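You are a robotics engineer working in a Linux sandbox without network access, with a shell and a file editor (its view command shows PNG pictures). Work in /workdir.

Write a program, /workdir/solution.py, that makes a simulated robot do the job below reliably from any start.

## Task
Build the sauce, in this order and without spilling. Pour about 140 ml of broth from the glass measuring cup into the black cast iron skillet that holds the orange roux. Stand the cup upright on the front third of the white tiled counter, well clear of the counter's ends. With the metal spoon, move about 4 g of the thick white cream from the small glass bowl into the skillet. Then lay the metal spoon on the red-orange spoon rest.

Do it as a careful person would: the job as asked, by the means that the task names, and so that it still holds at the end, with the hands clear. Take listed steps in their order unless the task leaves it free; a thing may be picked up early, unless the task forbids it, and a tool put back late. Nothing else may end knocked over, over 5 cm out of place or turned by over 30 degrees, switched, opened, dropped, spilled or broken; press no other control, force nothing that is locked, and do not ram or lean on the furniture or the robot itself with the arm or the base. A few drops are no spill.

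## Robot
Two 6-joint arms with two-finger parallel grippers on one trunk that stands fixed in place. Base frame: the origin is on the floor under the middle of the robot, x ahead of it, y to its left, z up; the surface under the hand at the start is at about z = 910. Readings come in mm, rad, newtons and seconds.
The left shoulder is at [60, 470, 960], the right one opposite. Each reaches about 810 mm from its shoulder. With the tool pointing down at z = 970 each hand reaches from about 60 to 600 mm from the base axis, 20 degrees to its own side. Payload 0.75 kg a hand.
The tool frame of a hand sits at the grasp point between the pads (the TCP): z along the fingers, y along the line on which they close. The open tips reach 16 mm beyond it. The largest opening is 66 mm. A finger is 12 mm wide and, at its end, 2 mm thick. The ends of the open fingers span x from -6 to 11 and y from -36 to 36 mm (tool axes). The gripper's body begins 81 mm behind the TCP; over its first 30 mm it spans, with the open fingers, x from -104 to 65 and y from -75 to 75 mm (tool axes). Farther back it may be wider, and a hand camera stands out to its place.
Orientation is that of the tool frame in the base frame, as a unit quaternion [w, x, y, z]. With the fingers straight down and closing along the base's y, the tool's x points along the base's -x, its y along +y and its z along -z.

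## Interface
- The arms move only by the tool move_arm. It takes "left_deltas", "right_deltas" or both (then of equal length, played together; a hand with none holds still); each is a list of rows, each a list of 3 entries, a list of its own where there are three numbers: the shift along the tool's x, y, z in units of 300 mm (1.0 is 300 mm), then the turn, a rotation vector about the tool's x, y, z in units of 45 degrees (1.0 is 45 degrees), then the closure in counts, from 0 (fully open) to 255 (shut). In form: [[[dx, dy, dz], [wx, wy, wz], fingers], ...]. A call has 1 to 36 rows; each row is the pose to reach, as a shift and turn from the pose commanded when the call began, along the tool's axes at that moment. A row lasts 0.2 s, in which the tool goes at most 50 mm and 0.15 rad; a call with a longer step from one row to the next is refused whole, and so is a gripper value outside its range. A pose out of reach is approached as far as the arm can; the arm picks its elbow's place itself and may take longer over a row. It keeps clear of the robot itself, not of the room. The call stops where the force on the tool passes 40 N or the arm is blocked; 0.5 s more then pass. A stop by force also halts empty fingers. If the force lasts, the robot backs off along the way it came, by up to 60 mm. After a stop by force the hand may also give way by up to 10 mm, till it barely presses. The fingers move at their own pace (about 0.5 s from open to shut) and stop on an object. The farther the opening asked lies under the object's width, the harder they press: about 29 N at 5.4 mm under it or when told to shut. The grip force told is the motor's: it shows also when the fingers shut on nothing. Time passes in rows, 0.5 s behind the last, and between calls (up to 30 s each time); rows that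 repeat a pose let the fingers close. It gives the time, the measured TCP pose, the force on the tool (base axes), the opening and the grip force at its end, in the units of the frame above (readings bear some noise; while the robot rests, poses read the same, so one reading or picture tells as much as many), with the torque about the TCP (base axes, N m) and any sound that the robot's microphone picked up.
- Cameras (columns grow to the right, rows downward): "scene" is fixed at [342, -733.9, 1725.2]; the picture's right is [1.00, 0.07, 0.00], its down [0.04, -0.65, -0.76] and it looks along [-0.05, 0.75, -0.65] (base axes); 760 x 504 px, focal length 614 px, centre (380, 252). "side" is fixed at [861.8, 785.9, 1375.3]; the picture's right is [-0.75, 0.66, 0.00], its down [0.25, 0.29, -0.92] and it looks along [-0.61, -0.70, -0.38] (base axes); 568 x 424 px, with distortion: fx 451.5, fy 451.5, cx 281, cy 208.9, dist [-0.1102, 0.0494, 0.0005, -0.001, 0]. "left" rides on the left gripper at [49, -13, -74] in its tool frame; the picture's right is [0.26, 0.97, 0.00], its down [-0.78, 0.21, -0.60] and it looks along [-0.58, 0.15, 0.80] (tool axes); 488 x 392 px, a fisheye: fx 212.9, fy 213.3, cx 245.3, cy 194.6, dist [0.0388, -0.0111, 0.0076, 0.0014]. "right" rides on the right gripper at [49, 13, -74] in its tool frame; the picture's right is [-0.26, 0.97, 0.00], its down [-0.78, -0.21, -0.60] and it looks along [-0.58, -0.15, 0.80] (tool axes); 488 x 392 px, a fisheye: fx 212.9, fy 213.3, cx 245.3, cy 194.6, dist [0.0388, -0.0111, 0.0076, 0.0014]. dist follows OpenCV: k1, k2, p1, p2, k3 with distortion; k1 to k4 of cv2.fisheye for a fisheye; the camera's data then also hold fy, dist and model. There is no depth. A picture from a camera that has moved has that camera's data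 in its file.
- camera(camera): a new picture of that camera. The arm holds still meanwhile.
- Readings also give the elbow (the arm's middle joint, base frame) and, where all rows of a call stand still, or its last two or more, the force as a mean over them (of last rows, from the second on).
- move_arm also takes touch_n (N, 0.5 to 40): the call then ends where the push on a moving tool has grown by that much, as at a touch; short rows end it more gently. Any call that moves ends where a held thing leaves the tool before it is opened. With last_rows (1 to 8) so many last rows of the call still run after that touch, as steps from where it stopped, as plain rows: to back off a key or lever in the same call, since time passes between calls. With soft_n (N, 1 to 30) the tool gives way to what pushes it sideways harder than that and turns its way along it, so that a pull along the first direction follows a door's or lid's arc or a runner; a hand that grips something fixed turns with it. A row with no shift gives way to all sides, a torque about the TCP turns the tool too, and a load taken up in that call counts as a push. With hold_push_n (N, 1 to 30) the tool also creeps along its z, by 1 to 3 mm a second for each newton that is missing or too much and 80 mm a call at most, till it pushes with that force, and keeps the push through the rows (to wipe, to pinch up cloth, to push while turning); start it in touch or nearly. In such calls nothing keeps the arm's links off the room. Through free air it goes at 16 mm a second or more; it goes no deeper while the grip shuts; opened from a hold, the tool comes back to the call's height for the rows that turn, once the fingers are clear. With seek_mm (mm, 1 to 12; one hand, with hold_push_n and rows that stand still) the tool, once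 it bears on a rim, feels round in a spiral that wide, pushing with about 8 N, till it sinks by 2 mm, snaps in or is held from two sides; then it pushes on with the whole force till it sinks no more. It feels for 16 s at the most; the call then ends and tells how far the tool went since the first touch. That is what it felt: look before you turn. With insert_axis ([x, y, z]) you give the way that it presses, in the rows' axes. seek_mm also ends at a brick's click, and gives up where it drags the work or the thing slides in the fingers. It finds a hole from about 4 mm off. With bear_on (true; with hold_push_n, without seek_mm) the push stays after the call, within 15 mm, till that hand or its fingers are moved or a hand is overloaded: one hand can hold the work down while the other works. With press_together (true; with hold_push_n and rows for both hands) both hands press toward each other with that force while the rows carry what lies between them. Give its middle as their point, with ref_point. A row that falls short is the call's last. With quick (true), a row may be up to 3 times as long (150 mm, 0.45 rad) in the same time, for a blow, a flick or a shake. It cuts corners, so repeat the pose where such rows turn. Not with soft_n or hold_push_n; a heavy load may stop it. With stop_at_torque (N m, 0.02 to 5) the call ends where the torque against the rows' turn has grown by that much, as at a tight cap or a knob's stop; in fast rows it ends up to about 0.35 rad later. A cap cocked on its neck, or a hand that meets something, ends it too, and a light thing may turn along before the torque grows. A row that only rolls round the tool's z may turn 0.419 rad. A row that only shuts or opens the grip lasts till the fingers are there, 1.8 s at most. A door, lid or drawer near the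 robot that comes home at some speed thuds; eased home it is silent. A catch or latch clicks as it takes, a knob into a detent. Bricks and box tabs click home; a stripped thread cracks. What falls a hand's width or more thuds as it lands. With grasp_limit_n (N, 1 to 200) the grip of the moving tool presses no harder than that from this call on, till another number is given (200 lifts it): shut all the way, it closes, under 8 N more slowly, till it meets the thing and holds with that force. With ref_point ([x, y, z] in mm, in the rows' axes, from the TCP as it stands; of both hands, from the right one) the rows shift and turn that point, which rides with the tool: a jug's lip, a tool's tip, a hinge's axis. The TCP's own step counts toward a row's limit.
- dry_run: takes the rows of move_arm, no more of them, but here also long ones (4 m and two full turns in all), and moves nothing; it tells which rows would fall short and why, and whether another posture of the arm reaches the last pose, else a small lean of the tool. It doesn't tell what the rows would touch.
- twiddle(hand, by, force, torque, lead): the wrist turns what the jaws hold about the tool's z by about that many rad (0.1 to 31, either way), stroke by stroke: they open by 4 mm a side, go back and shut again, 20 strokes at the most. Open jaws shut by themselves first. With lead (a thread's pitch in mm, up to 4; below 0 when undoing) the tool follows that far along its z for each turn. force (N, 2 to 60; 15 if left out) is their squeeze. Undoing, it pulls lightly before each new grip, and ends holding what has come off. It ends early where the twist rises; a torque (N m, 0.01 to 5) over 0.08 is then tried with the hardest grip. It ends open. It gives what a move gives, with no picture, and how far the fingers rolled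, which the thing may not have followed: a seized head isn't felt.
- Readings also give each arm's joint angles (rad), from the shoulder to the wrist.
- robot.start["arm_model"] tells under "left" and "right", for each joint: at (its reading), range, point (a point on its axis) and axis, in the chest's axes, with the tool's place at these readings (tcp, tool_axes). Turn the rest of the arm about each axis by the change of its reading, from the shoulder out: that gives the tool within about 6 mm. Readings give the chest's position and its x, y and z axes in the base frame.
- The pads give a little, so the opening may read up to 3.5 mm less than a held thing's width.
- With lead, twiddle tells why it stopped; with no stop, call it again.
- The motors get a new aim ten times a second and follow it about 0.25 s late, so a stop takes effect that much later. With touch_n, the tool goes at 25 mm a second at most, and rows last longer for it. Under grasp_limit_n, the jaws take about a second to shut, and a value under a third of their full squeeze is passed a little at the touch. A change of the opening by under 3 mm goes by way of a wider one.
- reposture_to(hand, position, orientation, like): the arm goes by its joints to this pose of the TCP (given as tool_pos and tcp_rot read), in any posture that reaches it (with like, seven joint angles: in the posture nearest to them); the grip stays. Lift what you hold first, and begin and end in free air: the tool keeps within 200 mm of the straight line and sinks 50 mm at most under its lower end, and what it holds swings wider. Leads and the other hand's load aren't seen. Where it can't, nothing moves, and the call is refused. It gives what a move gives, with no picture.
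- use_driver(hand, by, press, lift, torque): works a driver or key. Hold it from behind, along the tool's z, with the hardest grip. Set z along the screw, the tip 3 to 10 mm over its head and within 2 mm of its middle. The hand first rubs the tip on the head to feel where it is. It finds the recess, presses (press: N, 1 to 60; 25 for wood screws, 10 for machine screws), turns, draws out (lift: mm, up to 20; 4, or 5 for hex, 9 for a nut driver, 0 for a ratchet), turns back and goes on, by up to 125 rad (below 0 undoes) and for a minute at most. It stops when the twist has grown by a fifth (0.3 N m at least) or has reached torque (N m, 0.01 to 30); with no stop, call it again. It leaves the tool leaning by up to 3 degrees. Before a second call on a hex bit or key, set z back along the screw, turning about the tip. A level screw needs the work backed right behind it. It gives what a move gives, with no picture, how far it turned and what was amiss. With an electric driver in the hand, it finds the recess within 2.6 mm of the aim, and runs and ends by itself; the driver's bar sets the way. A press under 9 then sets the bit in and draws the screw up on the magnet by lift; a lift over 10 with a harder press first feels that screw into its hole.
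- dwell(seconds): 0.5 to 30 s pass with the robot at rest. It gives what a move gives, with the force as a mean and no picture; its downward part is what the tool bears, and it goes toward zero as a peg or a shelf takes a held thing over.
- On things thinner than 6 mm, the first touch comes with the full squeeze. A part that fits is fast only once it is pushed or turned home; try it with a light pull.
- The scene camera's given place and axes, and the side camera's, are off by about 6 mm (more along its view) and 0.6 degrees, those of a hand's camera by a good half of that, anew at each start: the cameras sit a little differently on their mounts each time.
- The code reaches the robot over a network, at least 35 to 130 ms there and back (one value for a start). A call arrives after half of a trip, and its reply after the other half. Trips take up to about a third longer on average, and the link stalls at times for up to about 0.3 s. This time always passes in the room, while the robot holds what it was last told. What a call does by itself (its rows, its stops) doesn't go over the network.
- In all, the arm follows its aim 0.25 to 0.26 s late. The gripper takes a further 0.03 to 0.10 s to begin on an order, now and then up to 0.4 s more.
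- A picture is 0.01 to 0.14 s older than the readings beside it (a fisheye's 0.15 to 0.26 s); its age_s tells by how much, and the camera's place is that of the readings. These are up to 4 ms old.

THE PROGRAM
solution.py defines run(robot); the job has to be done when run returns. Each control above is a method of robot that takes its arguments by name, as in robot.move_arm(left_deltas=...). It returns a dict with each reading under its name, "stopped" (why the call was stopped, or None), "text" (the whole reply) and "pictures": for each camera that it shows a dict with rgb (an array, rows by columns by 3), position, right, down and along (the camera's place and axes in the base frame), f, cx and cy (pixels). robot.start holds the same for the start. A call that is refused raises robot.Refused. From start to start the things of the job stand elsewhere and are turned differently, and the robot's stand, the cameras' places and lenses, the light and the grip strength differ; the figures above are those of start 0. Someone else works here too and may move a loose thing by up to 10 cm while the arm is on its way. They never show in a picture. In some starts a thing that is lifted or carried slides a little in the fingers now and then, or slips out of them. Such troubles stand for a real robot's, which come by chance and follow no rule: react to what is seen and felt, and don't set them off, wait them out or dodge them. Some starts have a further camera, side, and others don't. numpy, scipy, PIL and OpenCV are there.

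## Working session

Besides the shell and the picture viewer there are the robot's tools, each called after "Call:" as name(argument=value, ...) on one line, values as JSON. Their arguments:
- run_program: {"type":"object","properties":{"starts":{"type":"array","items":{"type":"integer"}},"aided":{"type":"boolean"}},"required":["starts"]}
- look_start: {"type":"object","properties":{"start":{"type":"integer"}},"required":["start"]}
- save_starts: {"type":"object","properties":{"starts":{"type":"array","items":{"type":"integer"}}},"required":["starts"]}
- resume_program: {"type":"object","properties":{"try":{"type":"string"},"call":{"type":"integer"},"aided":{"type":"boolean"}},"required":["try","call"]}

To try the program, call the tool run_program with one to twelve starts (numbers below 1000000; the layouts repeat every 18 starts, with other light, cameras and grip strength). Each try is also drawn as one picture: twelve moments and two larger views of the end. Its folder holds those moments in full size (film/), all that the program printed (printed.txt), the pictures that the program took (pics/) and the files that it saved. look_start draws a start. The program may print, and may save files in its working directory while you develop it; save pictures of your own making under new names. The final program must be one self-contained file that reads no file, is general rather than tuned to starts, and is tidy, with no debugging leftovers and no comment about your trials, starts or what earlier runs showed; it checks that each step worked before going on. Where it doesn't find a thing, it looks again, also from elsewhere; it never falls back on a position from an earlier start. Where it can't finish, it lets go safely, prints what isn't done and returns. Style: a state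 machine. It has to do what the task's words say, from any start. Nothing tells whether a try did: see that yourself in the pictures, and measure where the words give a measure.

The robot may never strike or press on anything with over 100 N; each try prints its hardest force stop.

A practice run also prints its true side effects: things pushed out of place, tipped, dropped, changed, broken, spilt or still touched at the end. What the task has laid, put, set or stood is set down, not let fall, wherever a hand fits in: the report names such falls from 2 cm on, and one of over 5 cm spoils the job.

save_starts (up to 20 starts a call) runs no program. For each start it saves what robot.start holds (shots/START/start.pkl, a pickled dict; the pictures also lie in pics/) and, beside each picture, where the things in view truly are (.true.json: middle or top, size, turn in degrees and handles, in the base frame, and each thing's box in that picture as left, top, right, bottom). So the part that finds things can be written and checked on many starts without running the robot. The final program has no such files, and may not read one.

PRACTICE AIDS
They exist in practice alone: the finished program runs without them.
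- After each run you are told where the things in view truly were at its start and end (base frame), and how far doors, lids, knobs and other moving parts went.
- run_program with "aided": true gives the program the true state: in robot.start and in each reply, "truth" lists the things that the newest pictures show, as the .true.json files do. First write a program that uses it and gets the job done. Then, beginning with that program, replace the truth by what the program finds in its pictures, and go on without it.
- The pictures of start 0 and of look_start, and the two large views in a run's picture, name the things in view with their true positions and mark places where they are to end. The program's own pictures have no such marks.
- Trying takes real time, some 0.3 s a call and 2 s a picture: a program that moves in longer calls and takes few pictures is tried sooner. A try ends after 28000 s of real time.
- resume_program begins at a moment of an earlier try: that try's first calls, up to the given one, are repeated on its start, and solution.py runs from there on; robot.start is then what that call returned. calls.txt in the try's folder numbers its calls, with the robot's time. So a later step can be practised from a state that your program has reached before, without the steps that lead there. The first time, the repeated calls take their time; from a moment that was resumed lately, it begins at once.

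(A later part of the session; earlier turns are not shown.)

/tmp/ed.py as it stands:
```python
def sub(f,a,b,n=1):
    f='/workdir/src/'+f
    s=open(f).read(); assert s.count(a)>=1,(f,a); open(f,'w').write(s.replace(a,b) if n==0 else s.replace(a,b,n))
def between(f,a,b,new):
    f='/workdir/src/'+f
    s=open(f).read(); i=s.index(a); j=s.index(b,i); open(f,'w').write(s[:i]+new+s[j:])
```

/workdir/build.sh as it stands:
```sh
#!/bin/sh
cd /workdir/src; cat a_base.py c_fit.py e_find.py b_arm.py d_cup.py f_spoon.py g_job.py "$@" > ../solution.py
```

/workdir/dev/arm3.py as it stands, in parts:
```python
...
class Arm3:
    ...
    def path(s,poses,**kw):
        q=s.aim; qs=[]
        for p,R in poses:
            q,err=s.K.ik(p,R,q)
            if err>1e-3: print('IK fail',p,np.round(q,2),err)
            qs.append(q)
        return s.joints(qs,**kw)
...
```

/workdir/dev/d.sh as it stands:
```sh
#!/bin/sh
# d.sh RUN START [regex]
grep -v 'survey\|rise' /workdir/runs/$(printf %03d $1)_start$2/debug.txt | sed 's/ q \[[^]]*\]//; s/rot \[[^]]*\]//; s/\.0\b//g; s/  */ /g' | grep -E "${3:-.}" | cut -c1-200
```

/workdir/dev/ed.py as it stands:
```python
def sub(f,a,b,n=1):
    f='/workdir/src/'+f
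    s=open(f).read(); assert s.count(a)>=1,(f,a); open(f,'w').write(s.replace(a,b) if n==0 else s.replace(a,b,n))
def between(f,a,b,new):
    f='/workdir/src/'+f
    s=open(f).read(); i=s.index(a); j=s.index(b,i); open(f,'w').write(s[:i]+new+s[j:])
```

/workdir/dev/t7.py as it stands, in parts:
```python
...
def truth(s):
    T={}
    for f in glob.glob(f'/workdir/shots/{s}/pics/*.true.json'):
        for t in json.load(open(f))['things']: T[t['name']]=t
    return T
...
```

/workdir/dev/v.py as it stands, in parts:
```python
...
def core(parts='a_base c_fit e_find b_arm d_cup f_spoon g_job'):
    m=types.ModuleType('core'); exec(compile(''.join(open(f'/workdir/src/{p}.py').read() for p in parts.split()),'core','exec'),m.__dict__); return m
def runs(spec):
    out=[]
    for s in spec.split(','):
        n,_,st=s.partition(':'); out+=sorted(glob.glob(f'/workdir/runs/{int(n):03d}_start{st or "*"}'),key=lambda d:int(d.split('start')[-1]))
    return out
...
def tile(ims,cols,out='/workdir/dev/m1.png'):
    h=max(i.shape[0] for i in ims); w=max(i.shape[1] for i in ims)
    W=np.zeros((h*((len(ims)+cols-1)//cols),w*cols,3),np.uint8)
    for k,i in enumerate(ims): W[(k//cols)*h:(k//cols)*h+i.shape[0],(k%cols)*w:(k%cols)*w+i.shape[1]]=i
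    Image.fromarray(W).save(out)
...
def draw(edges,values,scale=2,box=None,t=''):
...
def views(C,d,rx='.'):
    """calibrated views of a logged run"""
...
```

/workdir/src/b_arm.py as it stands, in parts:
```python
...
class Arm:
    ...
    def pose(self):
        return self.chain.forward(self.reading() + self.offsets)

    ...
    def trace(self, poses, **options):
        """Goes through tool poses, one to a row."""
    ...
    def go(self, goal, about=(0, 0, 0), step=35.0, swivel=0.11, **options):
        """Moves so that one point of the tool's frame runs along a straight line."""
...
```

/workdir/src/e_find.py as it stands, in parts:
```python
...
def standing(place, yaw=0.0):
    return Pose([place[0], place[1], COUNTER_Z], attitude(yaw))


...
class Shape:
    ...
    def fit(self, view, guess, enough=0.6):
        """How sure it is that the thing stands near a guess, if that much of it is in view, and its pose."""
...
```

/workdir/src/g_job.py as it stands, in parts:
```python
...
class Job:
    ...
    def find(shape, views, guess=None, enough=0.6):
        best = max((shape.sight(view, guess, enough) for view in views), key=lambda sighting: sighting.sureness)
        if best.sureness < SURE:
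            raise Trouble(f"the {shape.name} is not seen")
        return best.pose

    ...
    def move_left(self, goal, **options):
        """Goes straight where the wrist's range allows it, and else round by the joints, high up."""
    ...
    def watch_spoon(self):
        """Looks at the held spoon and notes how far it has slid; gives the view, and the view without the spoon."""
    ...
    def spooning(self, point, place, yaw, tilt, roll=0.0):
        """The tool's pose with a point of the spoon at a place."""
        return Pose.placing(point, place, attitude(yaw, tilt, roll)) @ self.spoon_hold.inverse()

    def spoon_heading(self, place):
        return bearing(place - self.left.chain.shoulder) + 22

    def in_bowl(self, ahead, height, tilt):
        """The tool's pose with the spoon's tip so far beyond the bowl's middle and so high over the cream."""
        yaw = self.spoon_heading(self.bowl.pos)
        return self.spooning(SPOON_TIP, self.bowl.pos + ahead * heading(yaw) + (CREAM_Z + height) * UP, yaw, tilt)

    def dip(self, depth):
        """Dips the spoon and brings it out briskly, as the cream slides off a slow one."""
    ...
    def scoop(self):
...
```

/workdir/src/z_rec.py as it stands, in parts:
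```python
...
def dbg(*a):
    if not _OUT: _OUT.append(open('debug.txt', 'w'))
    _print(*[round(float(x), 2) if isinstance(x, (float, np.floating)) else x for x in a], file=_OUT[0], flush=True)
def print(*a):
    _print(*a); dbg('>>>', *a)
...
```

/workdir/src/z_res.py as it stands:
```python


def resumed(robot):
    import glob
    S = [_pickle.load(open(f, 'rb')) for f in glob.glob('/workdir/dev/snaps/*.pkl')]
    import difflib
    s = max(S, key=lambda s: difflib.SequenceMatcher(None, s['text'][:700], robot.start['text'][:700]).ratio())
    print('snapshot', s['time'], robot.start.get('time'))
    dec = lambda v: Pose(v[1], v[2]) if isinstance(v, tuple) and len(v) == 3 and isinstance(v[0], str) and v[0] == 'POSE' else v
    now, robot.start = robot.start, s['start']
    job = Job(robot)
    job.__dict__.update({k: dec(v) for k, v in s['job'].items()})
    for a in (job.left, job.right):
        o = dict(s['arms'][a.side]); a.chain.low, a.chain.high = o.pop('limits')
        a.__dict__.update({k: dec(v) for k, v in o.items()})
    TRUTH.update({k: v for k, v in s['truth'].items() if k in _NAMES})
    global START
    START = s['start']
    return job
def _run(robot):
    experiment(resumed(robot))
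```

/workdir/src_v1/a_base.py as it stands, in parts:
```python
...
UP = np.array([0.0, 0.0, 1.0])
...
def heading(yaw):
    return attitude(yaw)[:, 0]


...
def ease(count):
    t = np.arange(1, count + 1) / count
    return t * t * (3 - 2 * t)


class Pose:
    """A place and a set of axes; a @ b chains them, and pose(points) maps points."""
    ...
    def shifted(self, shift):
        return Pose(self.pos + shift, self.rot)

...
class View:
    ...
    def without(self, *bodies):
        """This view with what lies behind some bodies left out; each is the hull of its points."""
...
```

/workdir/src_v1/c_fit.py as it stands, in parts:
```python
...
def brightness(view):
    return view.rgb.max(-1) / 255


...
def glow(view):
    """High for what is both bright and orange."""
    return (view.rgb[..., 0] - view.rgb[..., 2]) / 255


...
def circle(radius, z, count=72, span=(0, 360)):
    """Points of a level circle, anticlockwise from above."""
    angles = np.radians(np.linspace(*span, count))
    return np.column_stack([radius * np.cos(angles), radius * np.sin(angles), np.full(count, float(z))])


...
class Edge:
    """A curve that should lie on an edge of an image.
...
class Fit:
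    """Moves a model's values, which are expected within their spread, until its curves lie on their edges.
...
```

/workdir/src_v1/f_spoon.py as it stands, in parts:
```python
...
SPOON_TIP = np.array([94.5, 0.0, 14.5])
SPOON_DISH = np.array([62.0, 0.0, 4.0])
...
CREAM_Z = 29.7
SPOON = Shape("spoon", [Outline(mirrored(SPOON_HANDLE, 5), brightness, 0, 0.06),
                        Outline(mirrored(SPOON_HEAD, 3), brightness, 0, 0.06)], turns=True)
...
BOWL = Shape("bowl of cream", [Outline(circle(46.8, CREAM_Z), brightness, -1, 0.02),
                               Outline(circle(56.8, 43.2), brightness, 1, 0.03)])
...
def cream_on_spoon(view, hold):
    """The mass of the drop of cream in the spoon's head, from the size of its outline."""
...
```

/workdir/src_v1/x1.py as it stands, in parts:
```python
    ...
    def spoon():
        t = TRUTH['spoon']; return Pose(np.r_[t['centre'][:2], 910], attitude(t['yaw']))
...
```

View /workdir/dev/m1.png

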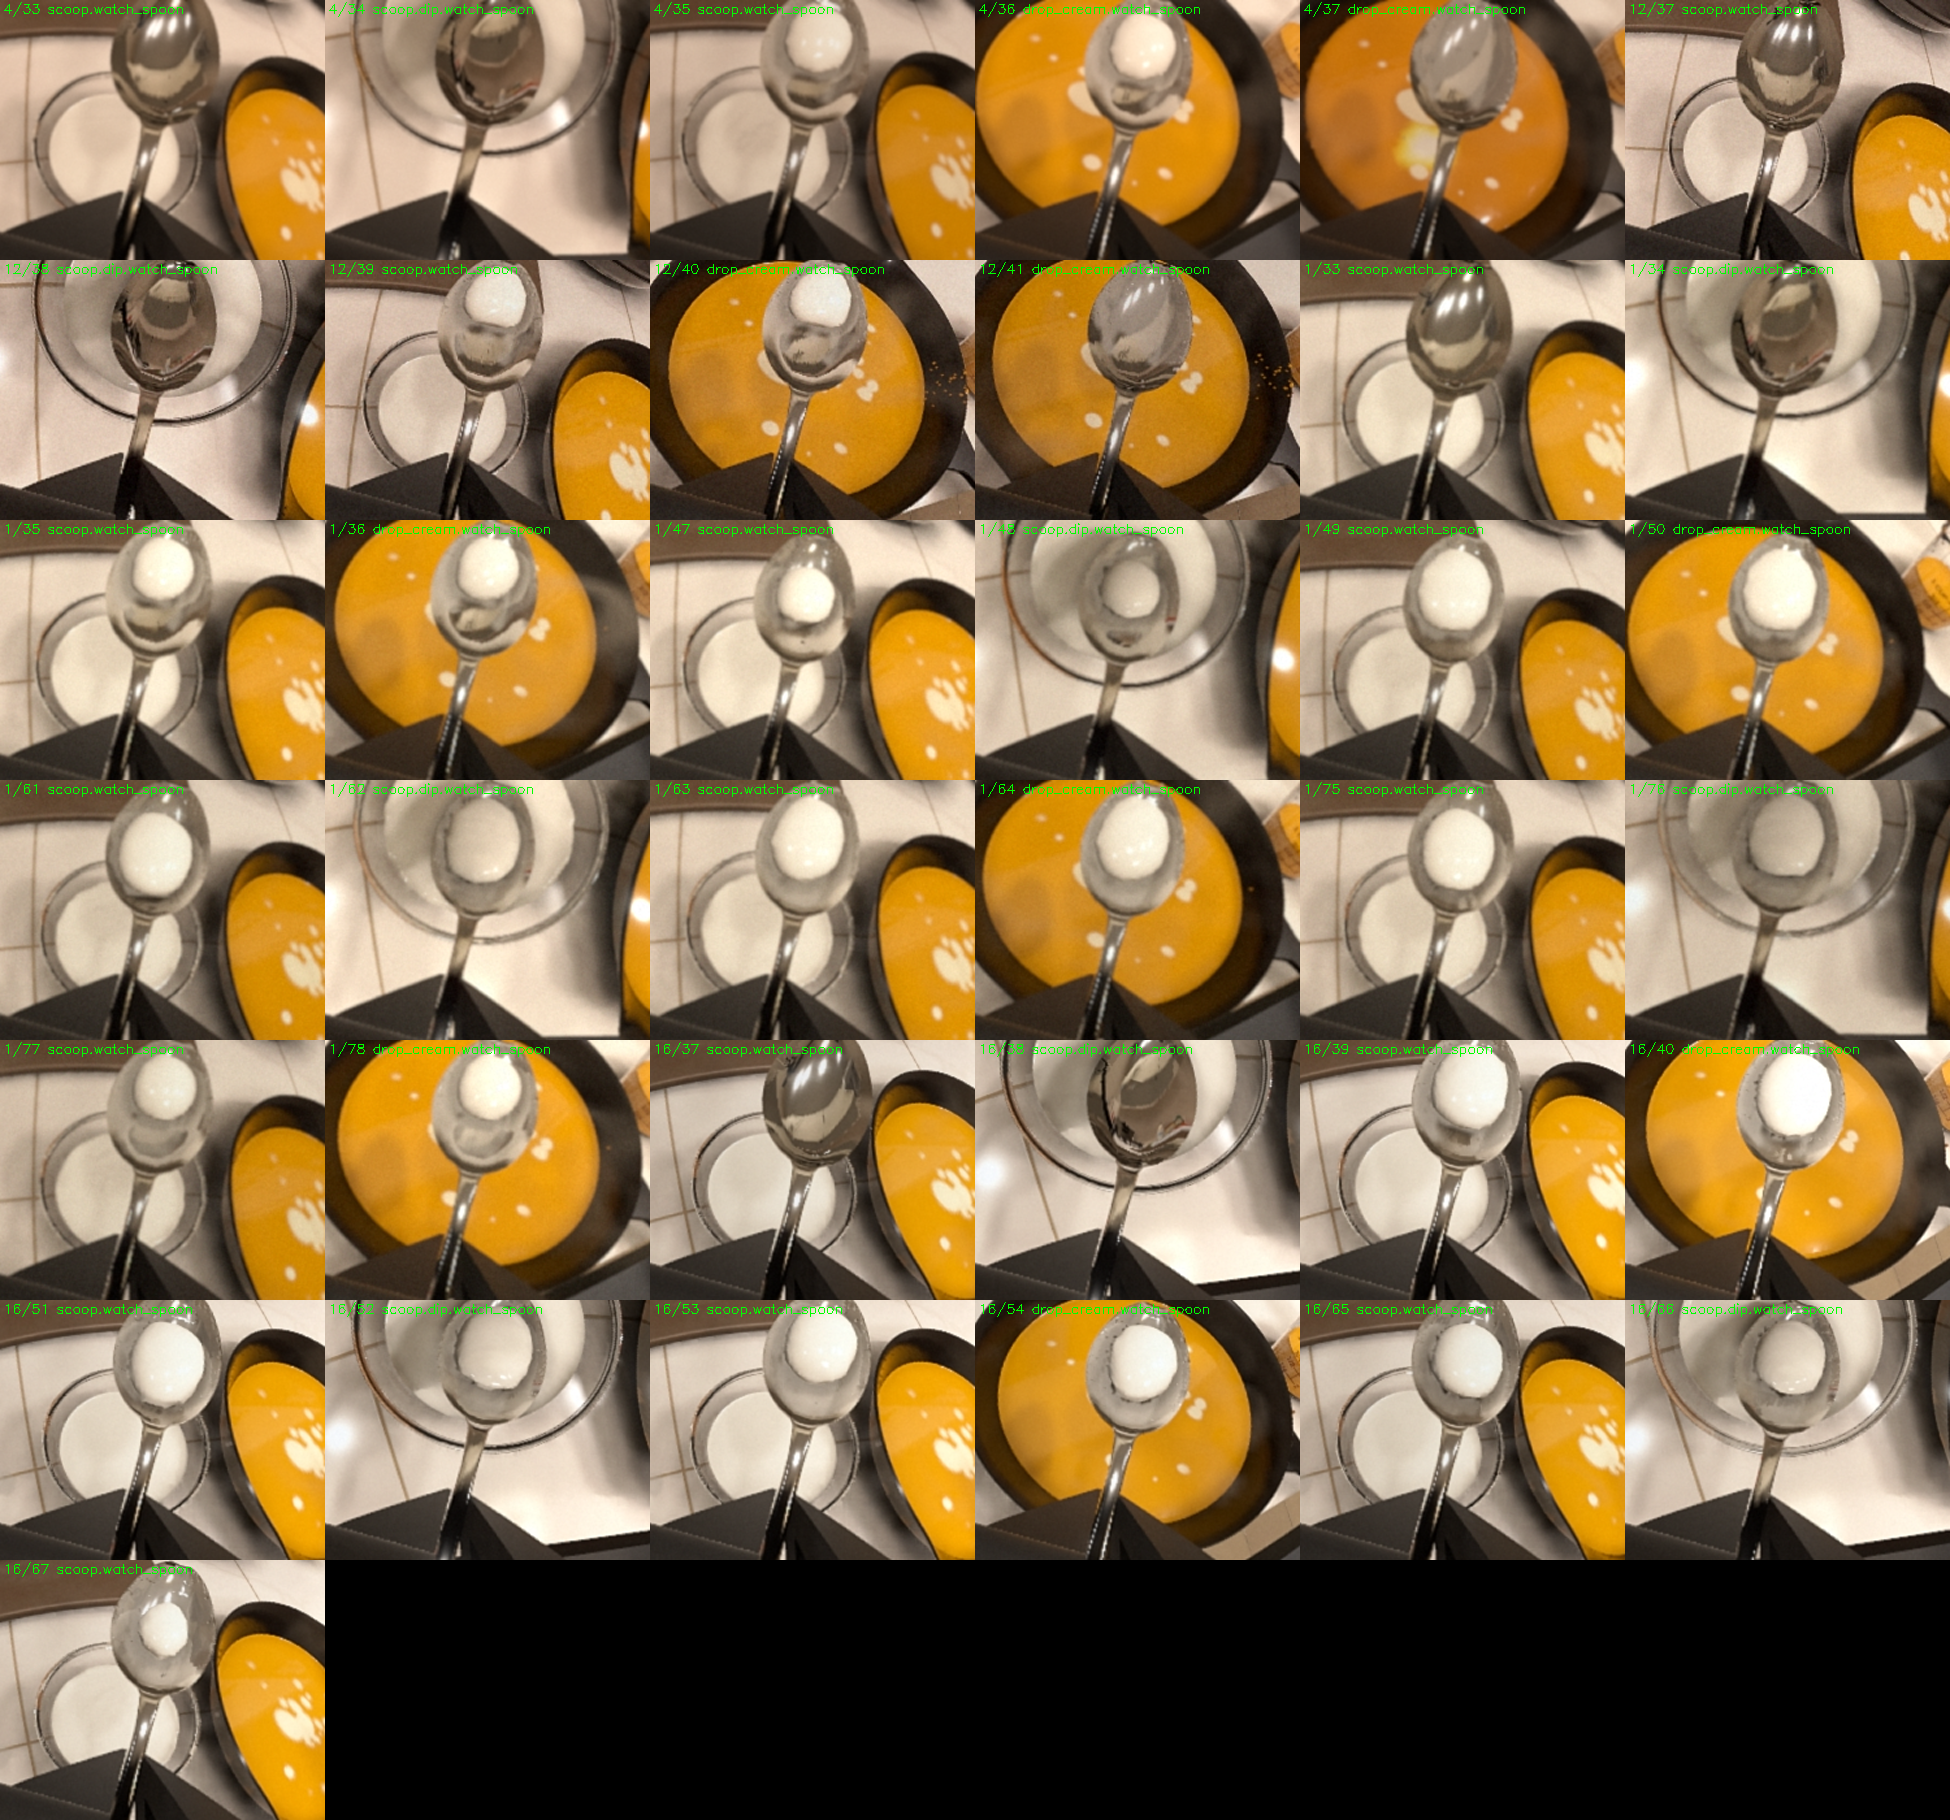

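```bash
cd /workdir; python - <<'E'
import sys; sys.path.insert(0,'dev')
from ed import *
between('g_job.py','    def dip(self, depth):','    def scoop(self):','''    def dip(self, depth):
        """Dips the spoon's tip so deep, and brings it out briskly, as the cream slides off a slow one."""
        arm = self.left
        arm.go(self.in_bowl(17, 16, 30), about=self.spoon_hold(SPOON_TIP))
        _, around = self.watch_spoon()
        seen = BOWL.fit(around, self.bowl, 0.25)
        dbg('bowl', seen.sureness, seen.pose.pos - self.bowl.pos)
        if seen.sureness < 0.35:
            arm.go(self.in_bowl(17, 110, 0), about=self.spoon_hold(SPOON_TIP))
            return
        self.bowl = seen.pose
        aim = depth - 1
        arm.trace([self.in_bowl(17 + 3 * t, 16 - (16 + aim) * t, 30) for t in ease(6)], learn=False)
        for _ in range(3):
            short = (arm.pose() @ self.spoon_hold)(SPOON_TIP)[2] - self.bowl.pos[2] - CREAM_Z + depth
            dbg('dip', depth, aim, depth - short)
            if short < 0.5:
                break
            aim += min(short, 3)
            arm.trace([self.in_bowl(20, -aim, 30)], learn=False)
        dbg('dipped', (arm.pose() @ self.spoon_hold)(SPOON_TIP)[2] - self.bowl.pos[2] - CREAM_Z, self.bowl.pos[2])
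        arm.trace([self.in_bowl(26, 27 - depth, 14)] + [self.in_bowl(28, height, -5) for height in (40, 62, 84, 104)],
                  hold=0, learn=False, quick=True)
        arm.go(self.in_bowl(28, 114, -14), about=self.spoon_hold(SPOON_TIP), hold=5)

''')
E
cat > src/x4.py <<'E'


DEPTHS = [6, 7, 6, 7, 6.5]
def experiment(self):
    arm = self.left
    spot = standing(self.spoon.pos)
    for depth in DEPTHS:
        view, around = self.watch_spoon()
        self.bowl = self.find(BOWL, [around], self.bowl, 0.4)
        self.dip(depth)
        view, _ = self.watch_spoon(); a = cream_on_spoon(view, self.spoon_hold)
        at = lambda tilt, roll: self.spooning(SPOON_DISH, spot.pos + 115 * UP, self.spoon_heading(spot.pos) - 0.4 * roll, tilt, roll)
        arm.go(at(-8, 0), about=self.spoon_hold(SPOON_DISH))
        view, _ = self.watch_spoon(); b = cream_on_spoon(view, self.spoon_hold)
        arm.go(at(0, 90), about=self.spoon_hold(SPOON_DISH), swivel=0.13, hold=16)
        arm.go(at(-5, 0), about=self.spoon_hold(SPOON_DISH), swivel=0.13)
        view, _ = self.watch_spoon(); c = cream_on_spoon(view, self.spoon_hold)
        print(depth, round(a, 2), round(b, 2), round(c, 2))
        self.move_left(self.in_bowl(28, 114, -14))
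E
python dev/snap.py 26 12 101 && ./build.sh z_rec.py z_res.py x4.py && python -c "import solution" && echo built; ls dev/snaps
```

```text
152 ml of broth are poured, and the cup stands upright.
saved 169.3 scoop.watch_spoon camera
built
26_12_101.pkl
26_9_32.pkl
```

Call:
resume_program(try="026_start12", call=101, aided=true)

```text
start 12: the program ran to its end; ended at 170 s after 1 calls; force stops 0; side effects: dessert spoon is still touched; picture: runs/029_start12/film.png
truly, at the start (base frame, mm): measuring cup middle [420.0, -160.0, 959.0], turned -135.0 degrees; cast iron skillet middle [365.0, 15.0, 935.0], turned -135.0 degrees; front counter top [400.0, -70.0, 910.0], turned -90.0 degrees; spoon middle [386.0, 420.0, 919.0], turned 165.0 degrees; prep bowl middle [430.0, 260.0, 932.0], turned -90.0 degrees; spoon rest middle [410.0, 535.0, 917.0], turned -90.0 degrees; roasted chilli middle [593.0, -496.0, 938.0], turned 50.0 degrees; roasted chilli middle [596.0, -391.0, 938.0], turned -52.0 degrees; roasted chilli middle [659.0, -525.0, 938.0], turned 125.0 degrees; roasted chilli middle [666.0, -411.0, 939.0], turned -110.0 degrees; wooden board middle [665.0, -515.0, 919.0], turned -89.0 degrees; top drawer middle [505.0, 480.0, 780.0], slid to 0.0 (shut 0.0, open 475.0)
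truly, at the end (base frame, mm): measuring cup middle [387.0, -158.0, 959.0], turned -122.0 degrees; cast iron skillet middle [365.0, 15.0, 935.0], turned -135.0 degrees; front counter top [400.0, -70.0, 910.0], turned -90.0 degrees; spoon middle [364.0, 270.0, 1028.0], turned -7.0 degrees; prep bowl middle [430.0, 260.0, 932.0], turned -90.0 degrees; spoon rest middle [410.0, 535.0, 917.0], turned -90.0 degrees; shrimp piece middle [724.0, 292.0, 935.0], turned -102.0 degrees; shrimp piece middle [720.0, 345.0, 936.0], turned 179.0 degrees; shrimp piece middle [731.0, 269.0, 936.0], turned -61.0 degrees; shrimp piece middle [728.0, 328.0, 935.0], turned 176.0 degrees; roasted chilli middle [593.0, -496.0, 938.0], turned 50.0 degrees; shrimp piece middle [736.0, 293.0, 945.0], turned -121.0 degrees; sausage half slice middle [706.0, 412.0, 935.0], turned -178.0 degrees; shrimp piece middle [733.0, 311.0, 936.0], turned 176.0 degrees; shrimp piece middle [734.0, 361.0, 936.0], turned 179.0 degrees; shrimp piece middle [741.0, 338.0, 944.0], turned -86.0 degrees
truly, parts that move: top drawer slides from 0 (shut) to 475 (open) mm: 0 at the start, 0 to 0 on the way, 0 at the end; cooker dial turns from 0 (shut) to 120 (open) degrees: 0 at the start, 0 to 0 on the way, 0 at the end; second drawer slides from 0 (shut) to 475 (open) mm: 0 at the start, 0 to 0 on the way, 0 at the end
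snapshot 51.1 169.4
e in edges)
                 ~~~~~~~~~~~~~~^^^^^^^^^^^^^^^^^^^^^^^^^^^^^^^^^^^^
  File "solution.py", line 259, in agreement
    pixels, normals = self.pixels(values), self.normals(values) @ [1, 1j]
                      ~~~~~~~~~~~^^^^^^^^
  File "solution.py", line 247, in pixels
    pixels = self.view.project(self.curve(values))
                               ~~~~~~~~~~^^^^^^^^
  File "solution.py", line 860, in <lambda>
    edges = [Edge(view, brightness(view), lambda values, curve=curve: (view.tool @ held(values))(curve), 0, 0.05)
                                                                                   ~~~~^^^^^^^^
  File "solution.py", line 857, in held
    return hold @ Pose.about(SPOON_PINCH, attitude(*values[3:]), values[:3])
           ~~~~~^~~~~~~~~~~~~~~~~~~~~~~~~~~~~~~~~~~~~~~~~~~~~~~~~~~~~~~~~~~~
TypeError: unsupported operand type(s) for @: 'NoneType' and 'Pose'

wall 3 began 18:15:41
```

```bash
cd /workdir; python - <<'E'
import sys; sys.path.insert(0,'dev')
from ed import *
between('z_res.py',"    import difflib","    print('snapshot'","    s = min(S, key=lambda s: abs(s['time'] - robot.start['time']))\n")
E
./build.sh z_rec.py z_res.py x4.py && python -c "import solution" && echo built
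```

```text
built
```

Call:
resume_program(try="026_start12", call=101, aided=true)

```text
start 12: the program ran to its end; ended at 316 s after 72 calls; force stops 0; side effects: spilled 21 ml or g; dessert spoon is still touched; something was spilt; picture: runs/030_start12/film.png
truly, at the start (base frame, mm): measuring cup middle [420.0, -160.0, 959.0], turned -135.0 degrees; cast iron skillet middle [365.0, 15.0, 935.0], turned -135.0 degrees; front counter top [400.0, -70.0, 910.0], turned -90.0 degrees; spoon middle [386.0, 420.0, 919.0], turned 165.0 degrees; prep bowl middle [430.0, 260.0, 932.0], turned -90.0 degrees; spoon rest middle [410.0, 535.0, 917.0], turned -90.0 degrees; roasted chilli middle [593.0, -496.0, 938.0], turned 50.0 degrees; roasted chilli middle [596.0, -391.0, 938.0], turned -52.0 degrees; roasted chilli middle [659.0, -525.0, 938.0], turned 125.0 degrees; roasted chilli middle [666.0, -411.0, 939.0], turned -110.0 degrees; wooden board middle [665.0, -515.0, 919.0], turned -89.0 degrees; top drawer middle [505.0, 480.0, 780.0], slid to 0.0 (shut 0.0, open 475.0)
truly, at the end (base frame, mm): measuring cup middle [387.0, -158.0, 959.0], turned -122.0 degrees; cast iron skillet middle [365.0, 15.0, 935.0], turned -135.0 degrees; front counter top [400.0, -70.0, 910.0], turned -90.0 degrees; spoon middle [368.0, 270.0, 1019.0], turned -7.0 degrees; prep bowl middle [430.0, 260.0, 932.0], turned -90.0 degrees; spoon rest middle [410.0, 535.0, 917.0], turned -90.0 degrees; shrimp piece middle [724.0, 292.0, 935.0], turned -102.0 degrees; shrimp piece middle [720.0, 345.0, 936.0], turned 179.0 degrees; shrimp piece middle [731.0, 269.0, 936.0], turned -61.0 degrees; shrimp piece middle [728.0, 328.0, 935.0], turned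 176.0 degrees; shrimp piece middle [736.0, 293.0, 945.0], turned -121.0 degrees; shrimp piece middle [733.0, 311.0, 936.0], turned 176.0 degrees; sausage half slice middle [706.0, 412.0, 935.0], turned -178.0 degrees; roasted chilli middle [593.0, -496.0, 938.0], turned 50.0 degrees; shrimp piece middle [734.0, 361.0, 936.0], turned 179.0 degrees; shrimp piece middle [741.0, 338.0, 944.0], turned -86.0 degrees
truly, parts that move: top drawer slides from 0 (shut) to 475 (open) mm: 0 at the start, 0 to 0 on the way, 0 at the end
snapshot 169.3 169.4
6 3.86 3.79 0.0
7 4.19 4.14 0.0
6 2.76 2.85 0.0
7 3.85 3.86 0.0
6.5 4.43 4.6 0.0
wall 671 began 18:18:02
```

```bash
cd /workdir; dev/d.sh 30 12 '^(dip|bowl|spoon|>>>)' ; python dev/v.py 30 'l:watch_spoon' 5 1.6 200 0 350 150
```

```text
>>> snapshot 169.3 169.4
spoon 0.79 5.9 [94.8 -0.01 15.43] -0.83
spoon 0.9 5.9 [94.85 0.13 15.6 ] -1.03
bowl 0.79 [-0.9 -0.18 -0.65]
dip 6 5 3.48
dip 6 7.52 6.95
dipped -6.95 905.97
spoon 0.85 5.9 [94.88 -0.91 14.52] -0.44
spoon 0.95 5.9 [94.92 -0.88 14.35] -0.34
spoon 0.96 5.9 [94.76 -1.11 14.38] -0.4
>>> 6 3.86 3.79 0
spoon 0.89 5.9 [94.72 -1.09 13.9 ] -0.11
spoon 0.88 5.9 [94.82 -0.83 14.47] -0.47
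bowl 0.54 [-1.77 -1. 0.62]
dip 7 6 2.9
dip 7 9 5.4
dip 7 10.6 7.66
dipped -7.66 906.07
spoon 0.85 5.9 [94.8 -0.91 13.57] 0.02
spoon 0.96 5.9 [94.88 -0.91 13.49] -0.05
spoon 0.97 5.9 [94.67 -1.16 13.52] -0.14
>>> 7 4.19 4.14 0
spoon 0.93 5.9 [94.67 -1.12 12.95] 0.2
spoon 0.88 5.9 [94.74 -0.82 13.65] -0.23
bowl 0.69 [-1.05 -0.15 0.8 ]
dip 6 5 4.22
dip 6 6.78 5.91
dipped -5.91 905.68
spoon 0.83 5.9 [94.69 -0.91 12.51] 0.48
spoon 0.95 5.9 [94.75 -0.85 12.59] 0.39
spoon 0.95 5.9 [94.59 -1.08 12.5 ] 0.33
>>> 6 2.76 2.85 0
spoon 0.92 5.9 [94.55 -1.08 12.13] 0.51
spoon 0.88 5.9 [94.51 -0.88 12.3 ] 0.43
bowl 0.58 [-1.54 0.01 1.22]
dip 7 6 3.89
dip 7 9 6.46
dip 7 9.54 7.56
dipped -7.56 905.46
spoon 0.87 5.9 [94.58 -0.67 11.5 ] 0.85
spoon 0.95 5.9 [94.65 -0.56 11.37] 0.9
spoon 0.93 5.9 [94.44 -0.65 11.08] 1.06
>>> 7 3.85 3.86 0
spoon 0.9 5.9 [94.46 -0.66 10.79] 1.23
spoon 0.87 5.9 [94.57 -0.36 11.28] 0.89
bowl 0.65 [-0.91 0.11 -0.12]
dip 6.5 5.5 3.18
dip 6.5 8.5 6.02
dipped -6.02 902.91
spoon 0.91 5.9 [94.52 -0.33 10.21] 1.5
spoon 0.93 5.9 [94.56 -0.32 10.13] 1.48
spoon 0.95 5.9 [94.39 -0.5 10.02] 1.5
>>> 6.5 4.43 4.6 0
>>> wall 671 began 18:18:02Traceback (most recent call last):
  File "/workdir/dev/v.py", line 32, in <module>
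    tile(ims,int(sys.argv[3]))
    ~~~~^^^^^^^^^^^^^^^^^^^^^^
  File "/workdir/dev/v.py", line 21, in tile
    h=max(i.shape[0] for i in ims); w=max(i.shape[1] for i in ims)
ValueError: max() iterable argument is empty
```

View /workdir/dev/m1.png

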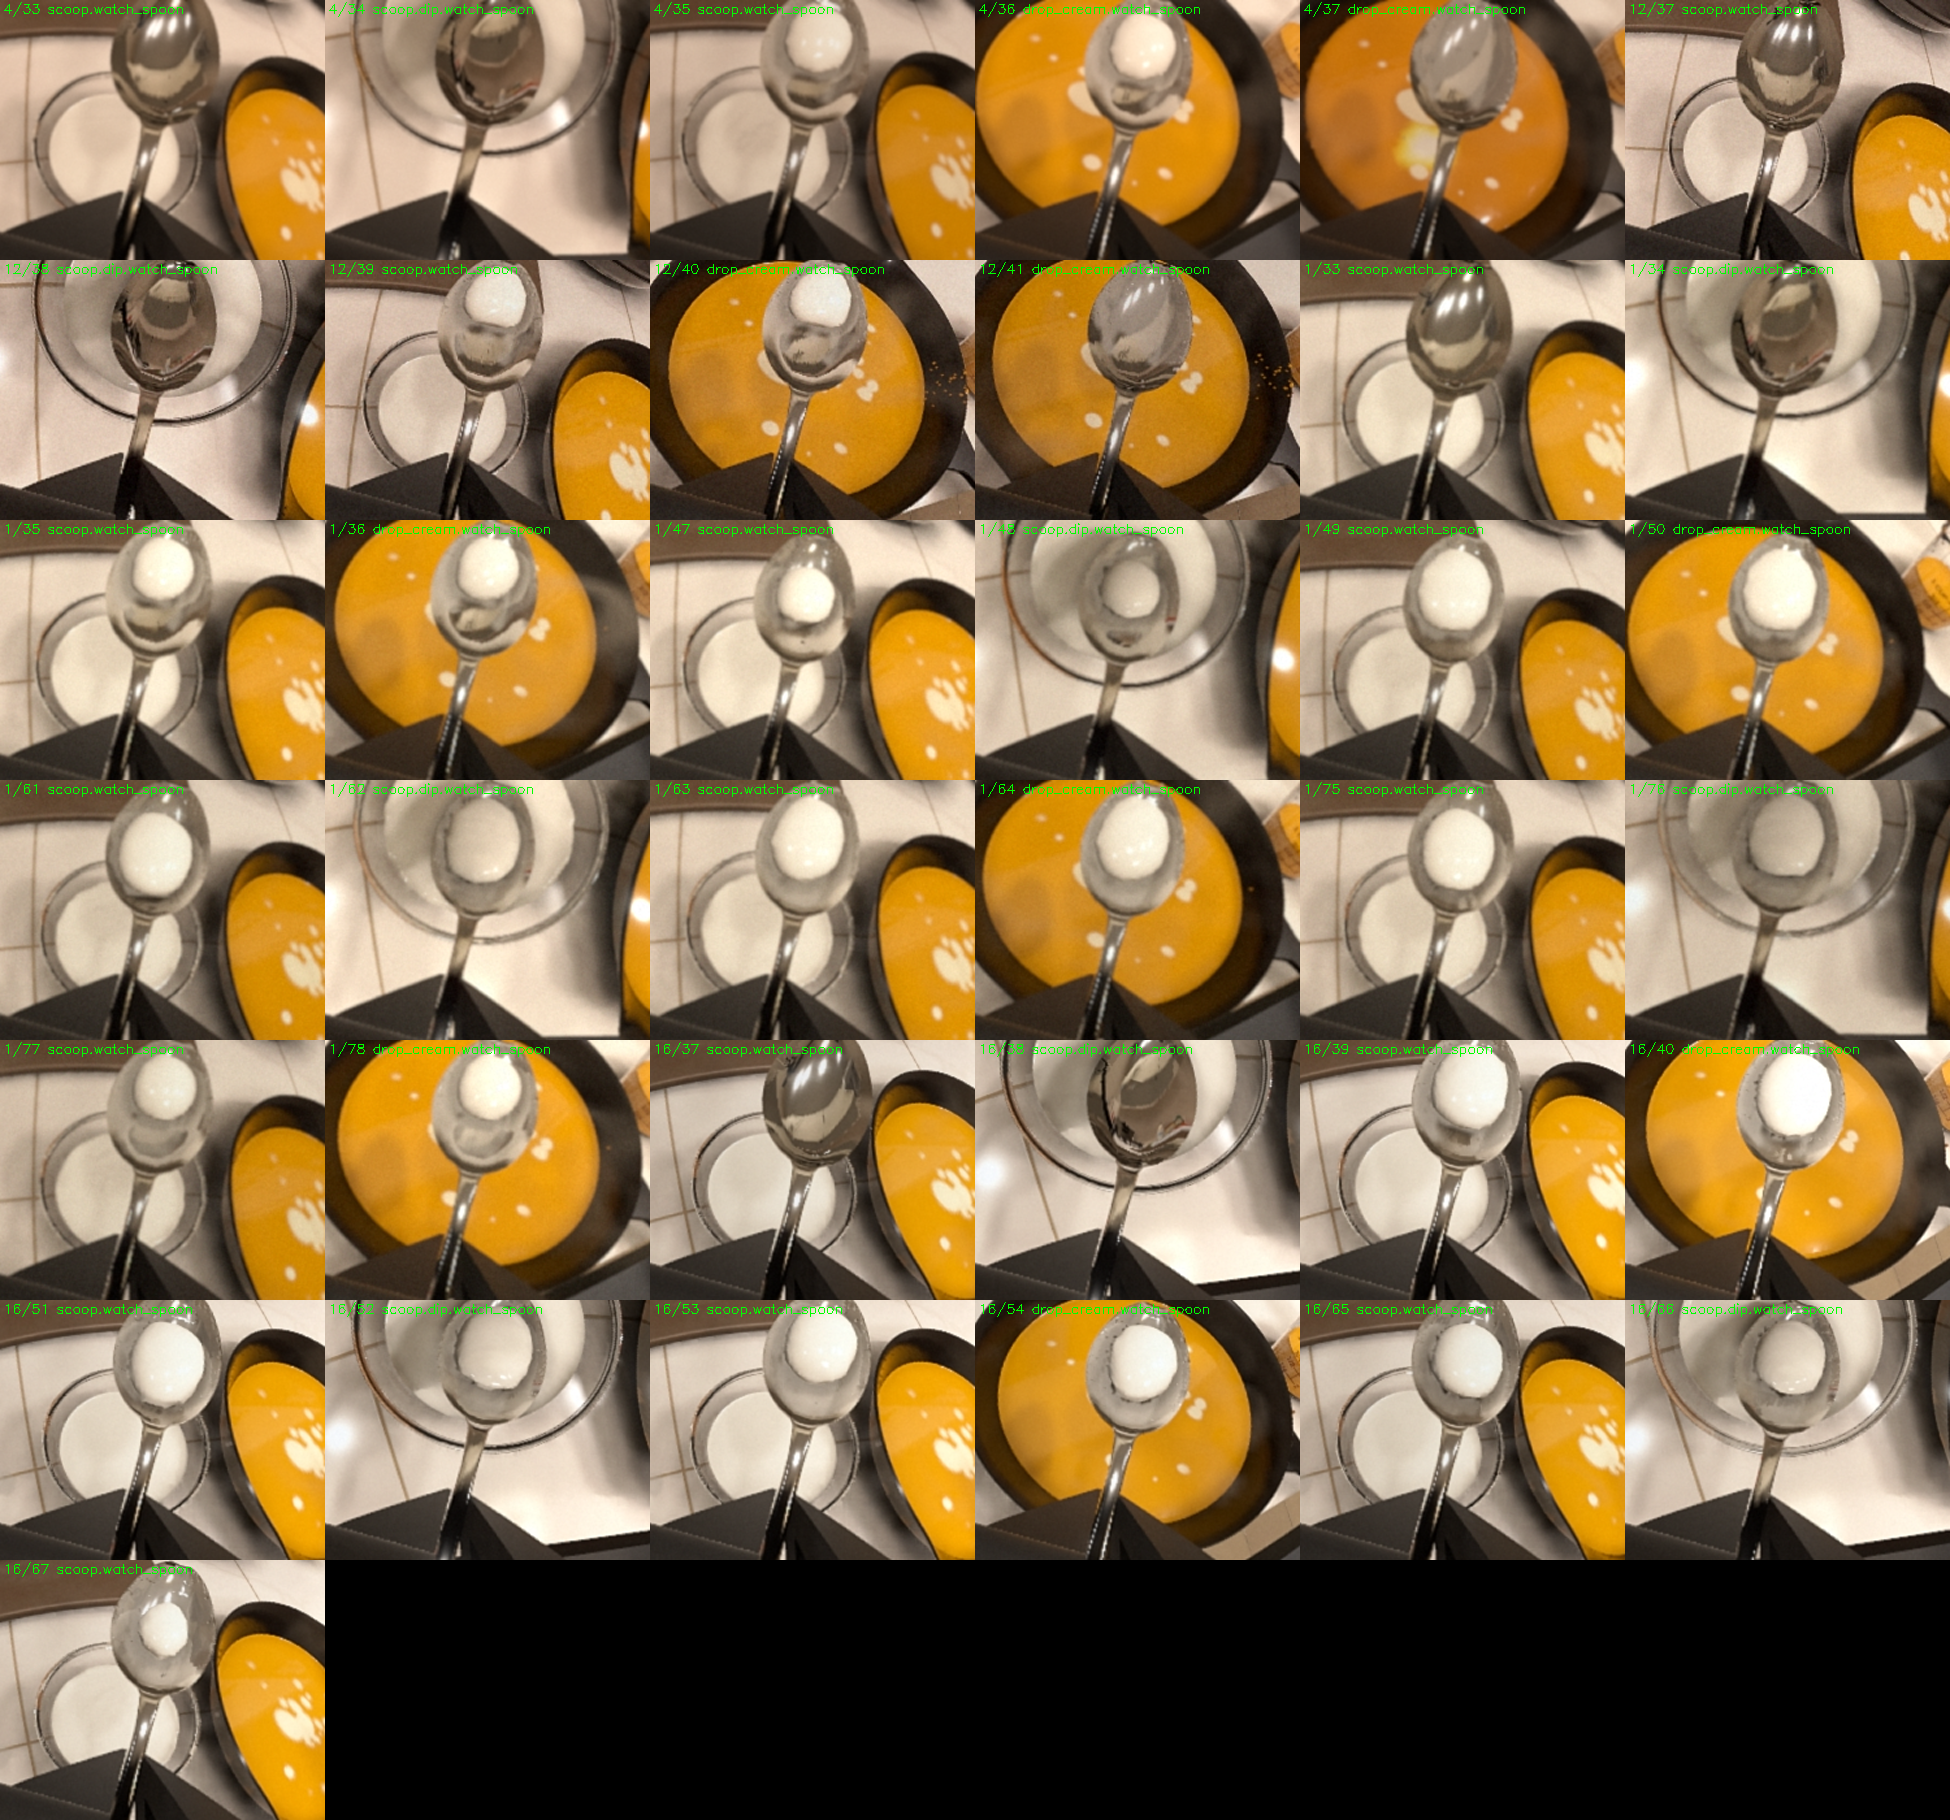

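```bash
cd /workdir; cat > dev/t28.py <<'E'
from v import *
C=core()
ims=[]
for d in runs('26:4,26:12,26:1,26:16,26:5'):
    for v in views(C,d,'l:(drop_cream|check_pan)')[:3]+views(C,d,'r:check_pan')[:1]:
        t=v.truth['cast iron skillet']; g=C.standing(np.array(t['centre'][:2])-66*C.heading(t['yaw'])[:2])
        j=v.e['job']
        if 'drop' in v.e['tag']:
            h=C.Pose(*j['spoon_hold']); v=v.without(*[(v.tool@h)(o.points) for o in C.SPOON.outlines])
        e=[C.Edge(v,C.glow(v),lambda x:g.shifted(x[:3])(C.circle(x[3],x[4])),-1,.08),C.Edge(v,C.brightness(v),lambda x:g.shifted(x[:3])(C.circle(127,51)),1,.08)]
        f=C.Fit(e,[0,0,0,106.5,18],[6,6,2,2,3],tries=10)
        print(v.name.ljust(30),v.e['side'][0],f.values,np.round(f.support,2),np.round(f.seen,2))
        if len(ims)<8: ims.append(draw(e,f.values,1,None,v.name))
tile(ims,4)
E
python dev/t28.py
```

```text
4/13 check_pan                 l [  1.     0.33   3.13 105.59  13.97] [0.87 0.73] [0.85 0.83]
4/36 drop_cream.watch_spoon    l [  2.2    1.06   2.42 107.41  16.91] [0.99 0.85] [0.55 0.44]
4/37 drop_cream.watch_spoon    l [  2.11   1.1    2.55 107.03  16.32] [0.99 0.89] [0.56 0.42]
4/12 check_pan                 r [ -8.36   1.26   1.78 105.3   13.82] [0.73 0.74] [0.82 0.8 ]
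12/13 check_pan                l [ -4.48  -0.2    0.48 105.11  13.58] [0.86 0.74] [0.86 0.83]
12/40 drop_cream.watch_spoon   l [ -3.83  -0.76   0.15 107.16  16.79] [1.   0.95] [0.61 0.45]
12/41 drop_cream.watch_spoon   l [ -3.67  -1.08   0.4  107.26  16.86] [1.   0.93] [0.63 0.44]
12/12 check_pan                r [ -5.19   2.33   2.53 105.1   13.71] [0.71 0.74] [0.85 0.82]
1/13 check_pan                 l [  4.12   0.84   2.99 105.47  14.39] [0.81 0.69] [0.86 0.82]
1/36 drop_cream.watch_spoon    l [  4.53   0.82   1.52 107.57  16.96] [1.   0.92] [0.66 0.45]
1/50 drop_cream.watch_spoon    l [  4.52   0.75   1.57 107.5   17.5 ] [0.99 0.94] [0.68 0.48]
1/12 check_pan                 r [ -9.39   2.28  -2.21 105.3   13.55] [0.81 0.73] [0.86 0.83]
16/13 check_pan                l [  0.    -7.47   1.14 105.14  13.77] [0.92 0.73] [0.86 0.83]
16/40 drop_cream.watch_spoon   l [  1.83  -7.58   1.04 107.27  17.05] [0.99 0.85] [0.63 0.44]
16/54 drop_cream.watch_spoon   l [  0.75  -8.56   1.34 107.38  16.94] [0.96 0.86] [0.63 0.45]
16/12 check_pan                r [ -5.13   1.41  -0.47 105.32  14.32] [0.75 0.7 ] [0.87 0.85]
5/13 check_pan                 l [-10.14  -3.07   0.5  105.29  13.63] [0.9  0.73] [0.86 0.83]
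5/36 drop_cream.watch_spoon    l [ -9.35  -3.26   0.31 107.24  16.42] [0.99 0.8 ] [0.66 0.48]
5/37 drop_cream.watch_spoon    l [ -9.28  -3.66   0.46 107.31  16.4 ] [0.99 0.78] [0.68 0.45]
5/12 check_pan                 r [ -2.45  -3.02   1.54 105.41  13.83] [0.68 0.72] [0.85 0.86]
```

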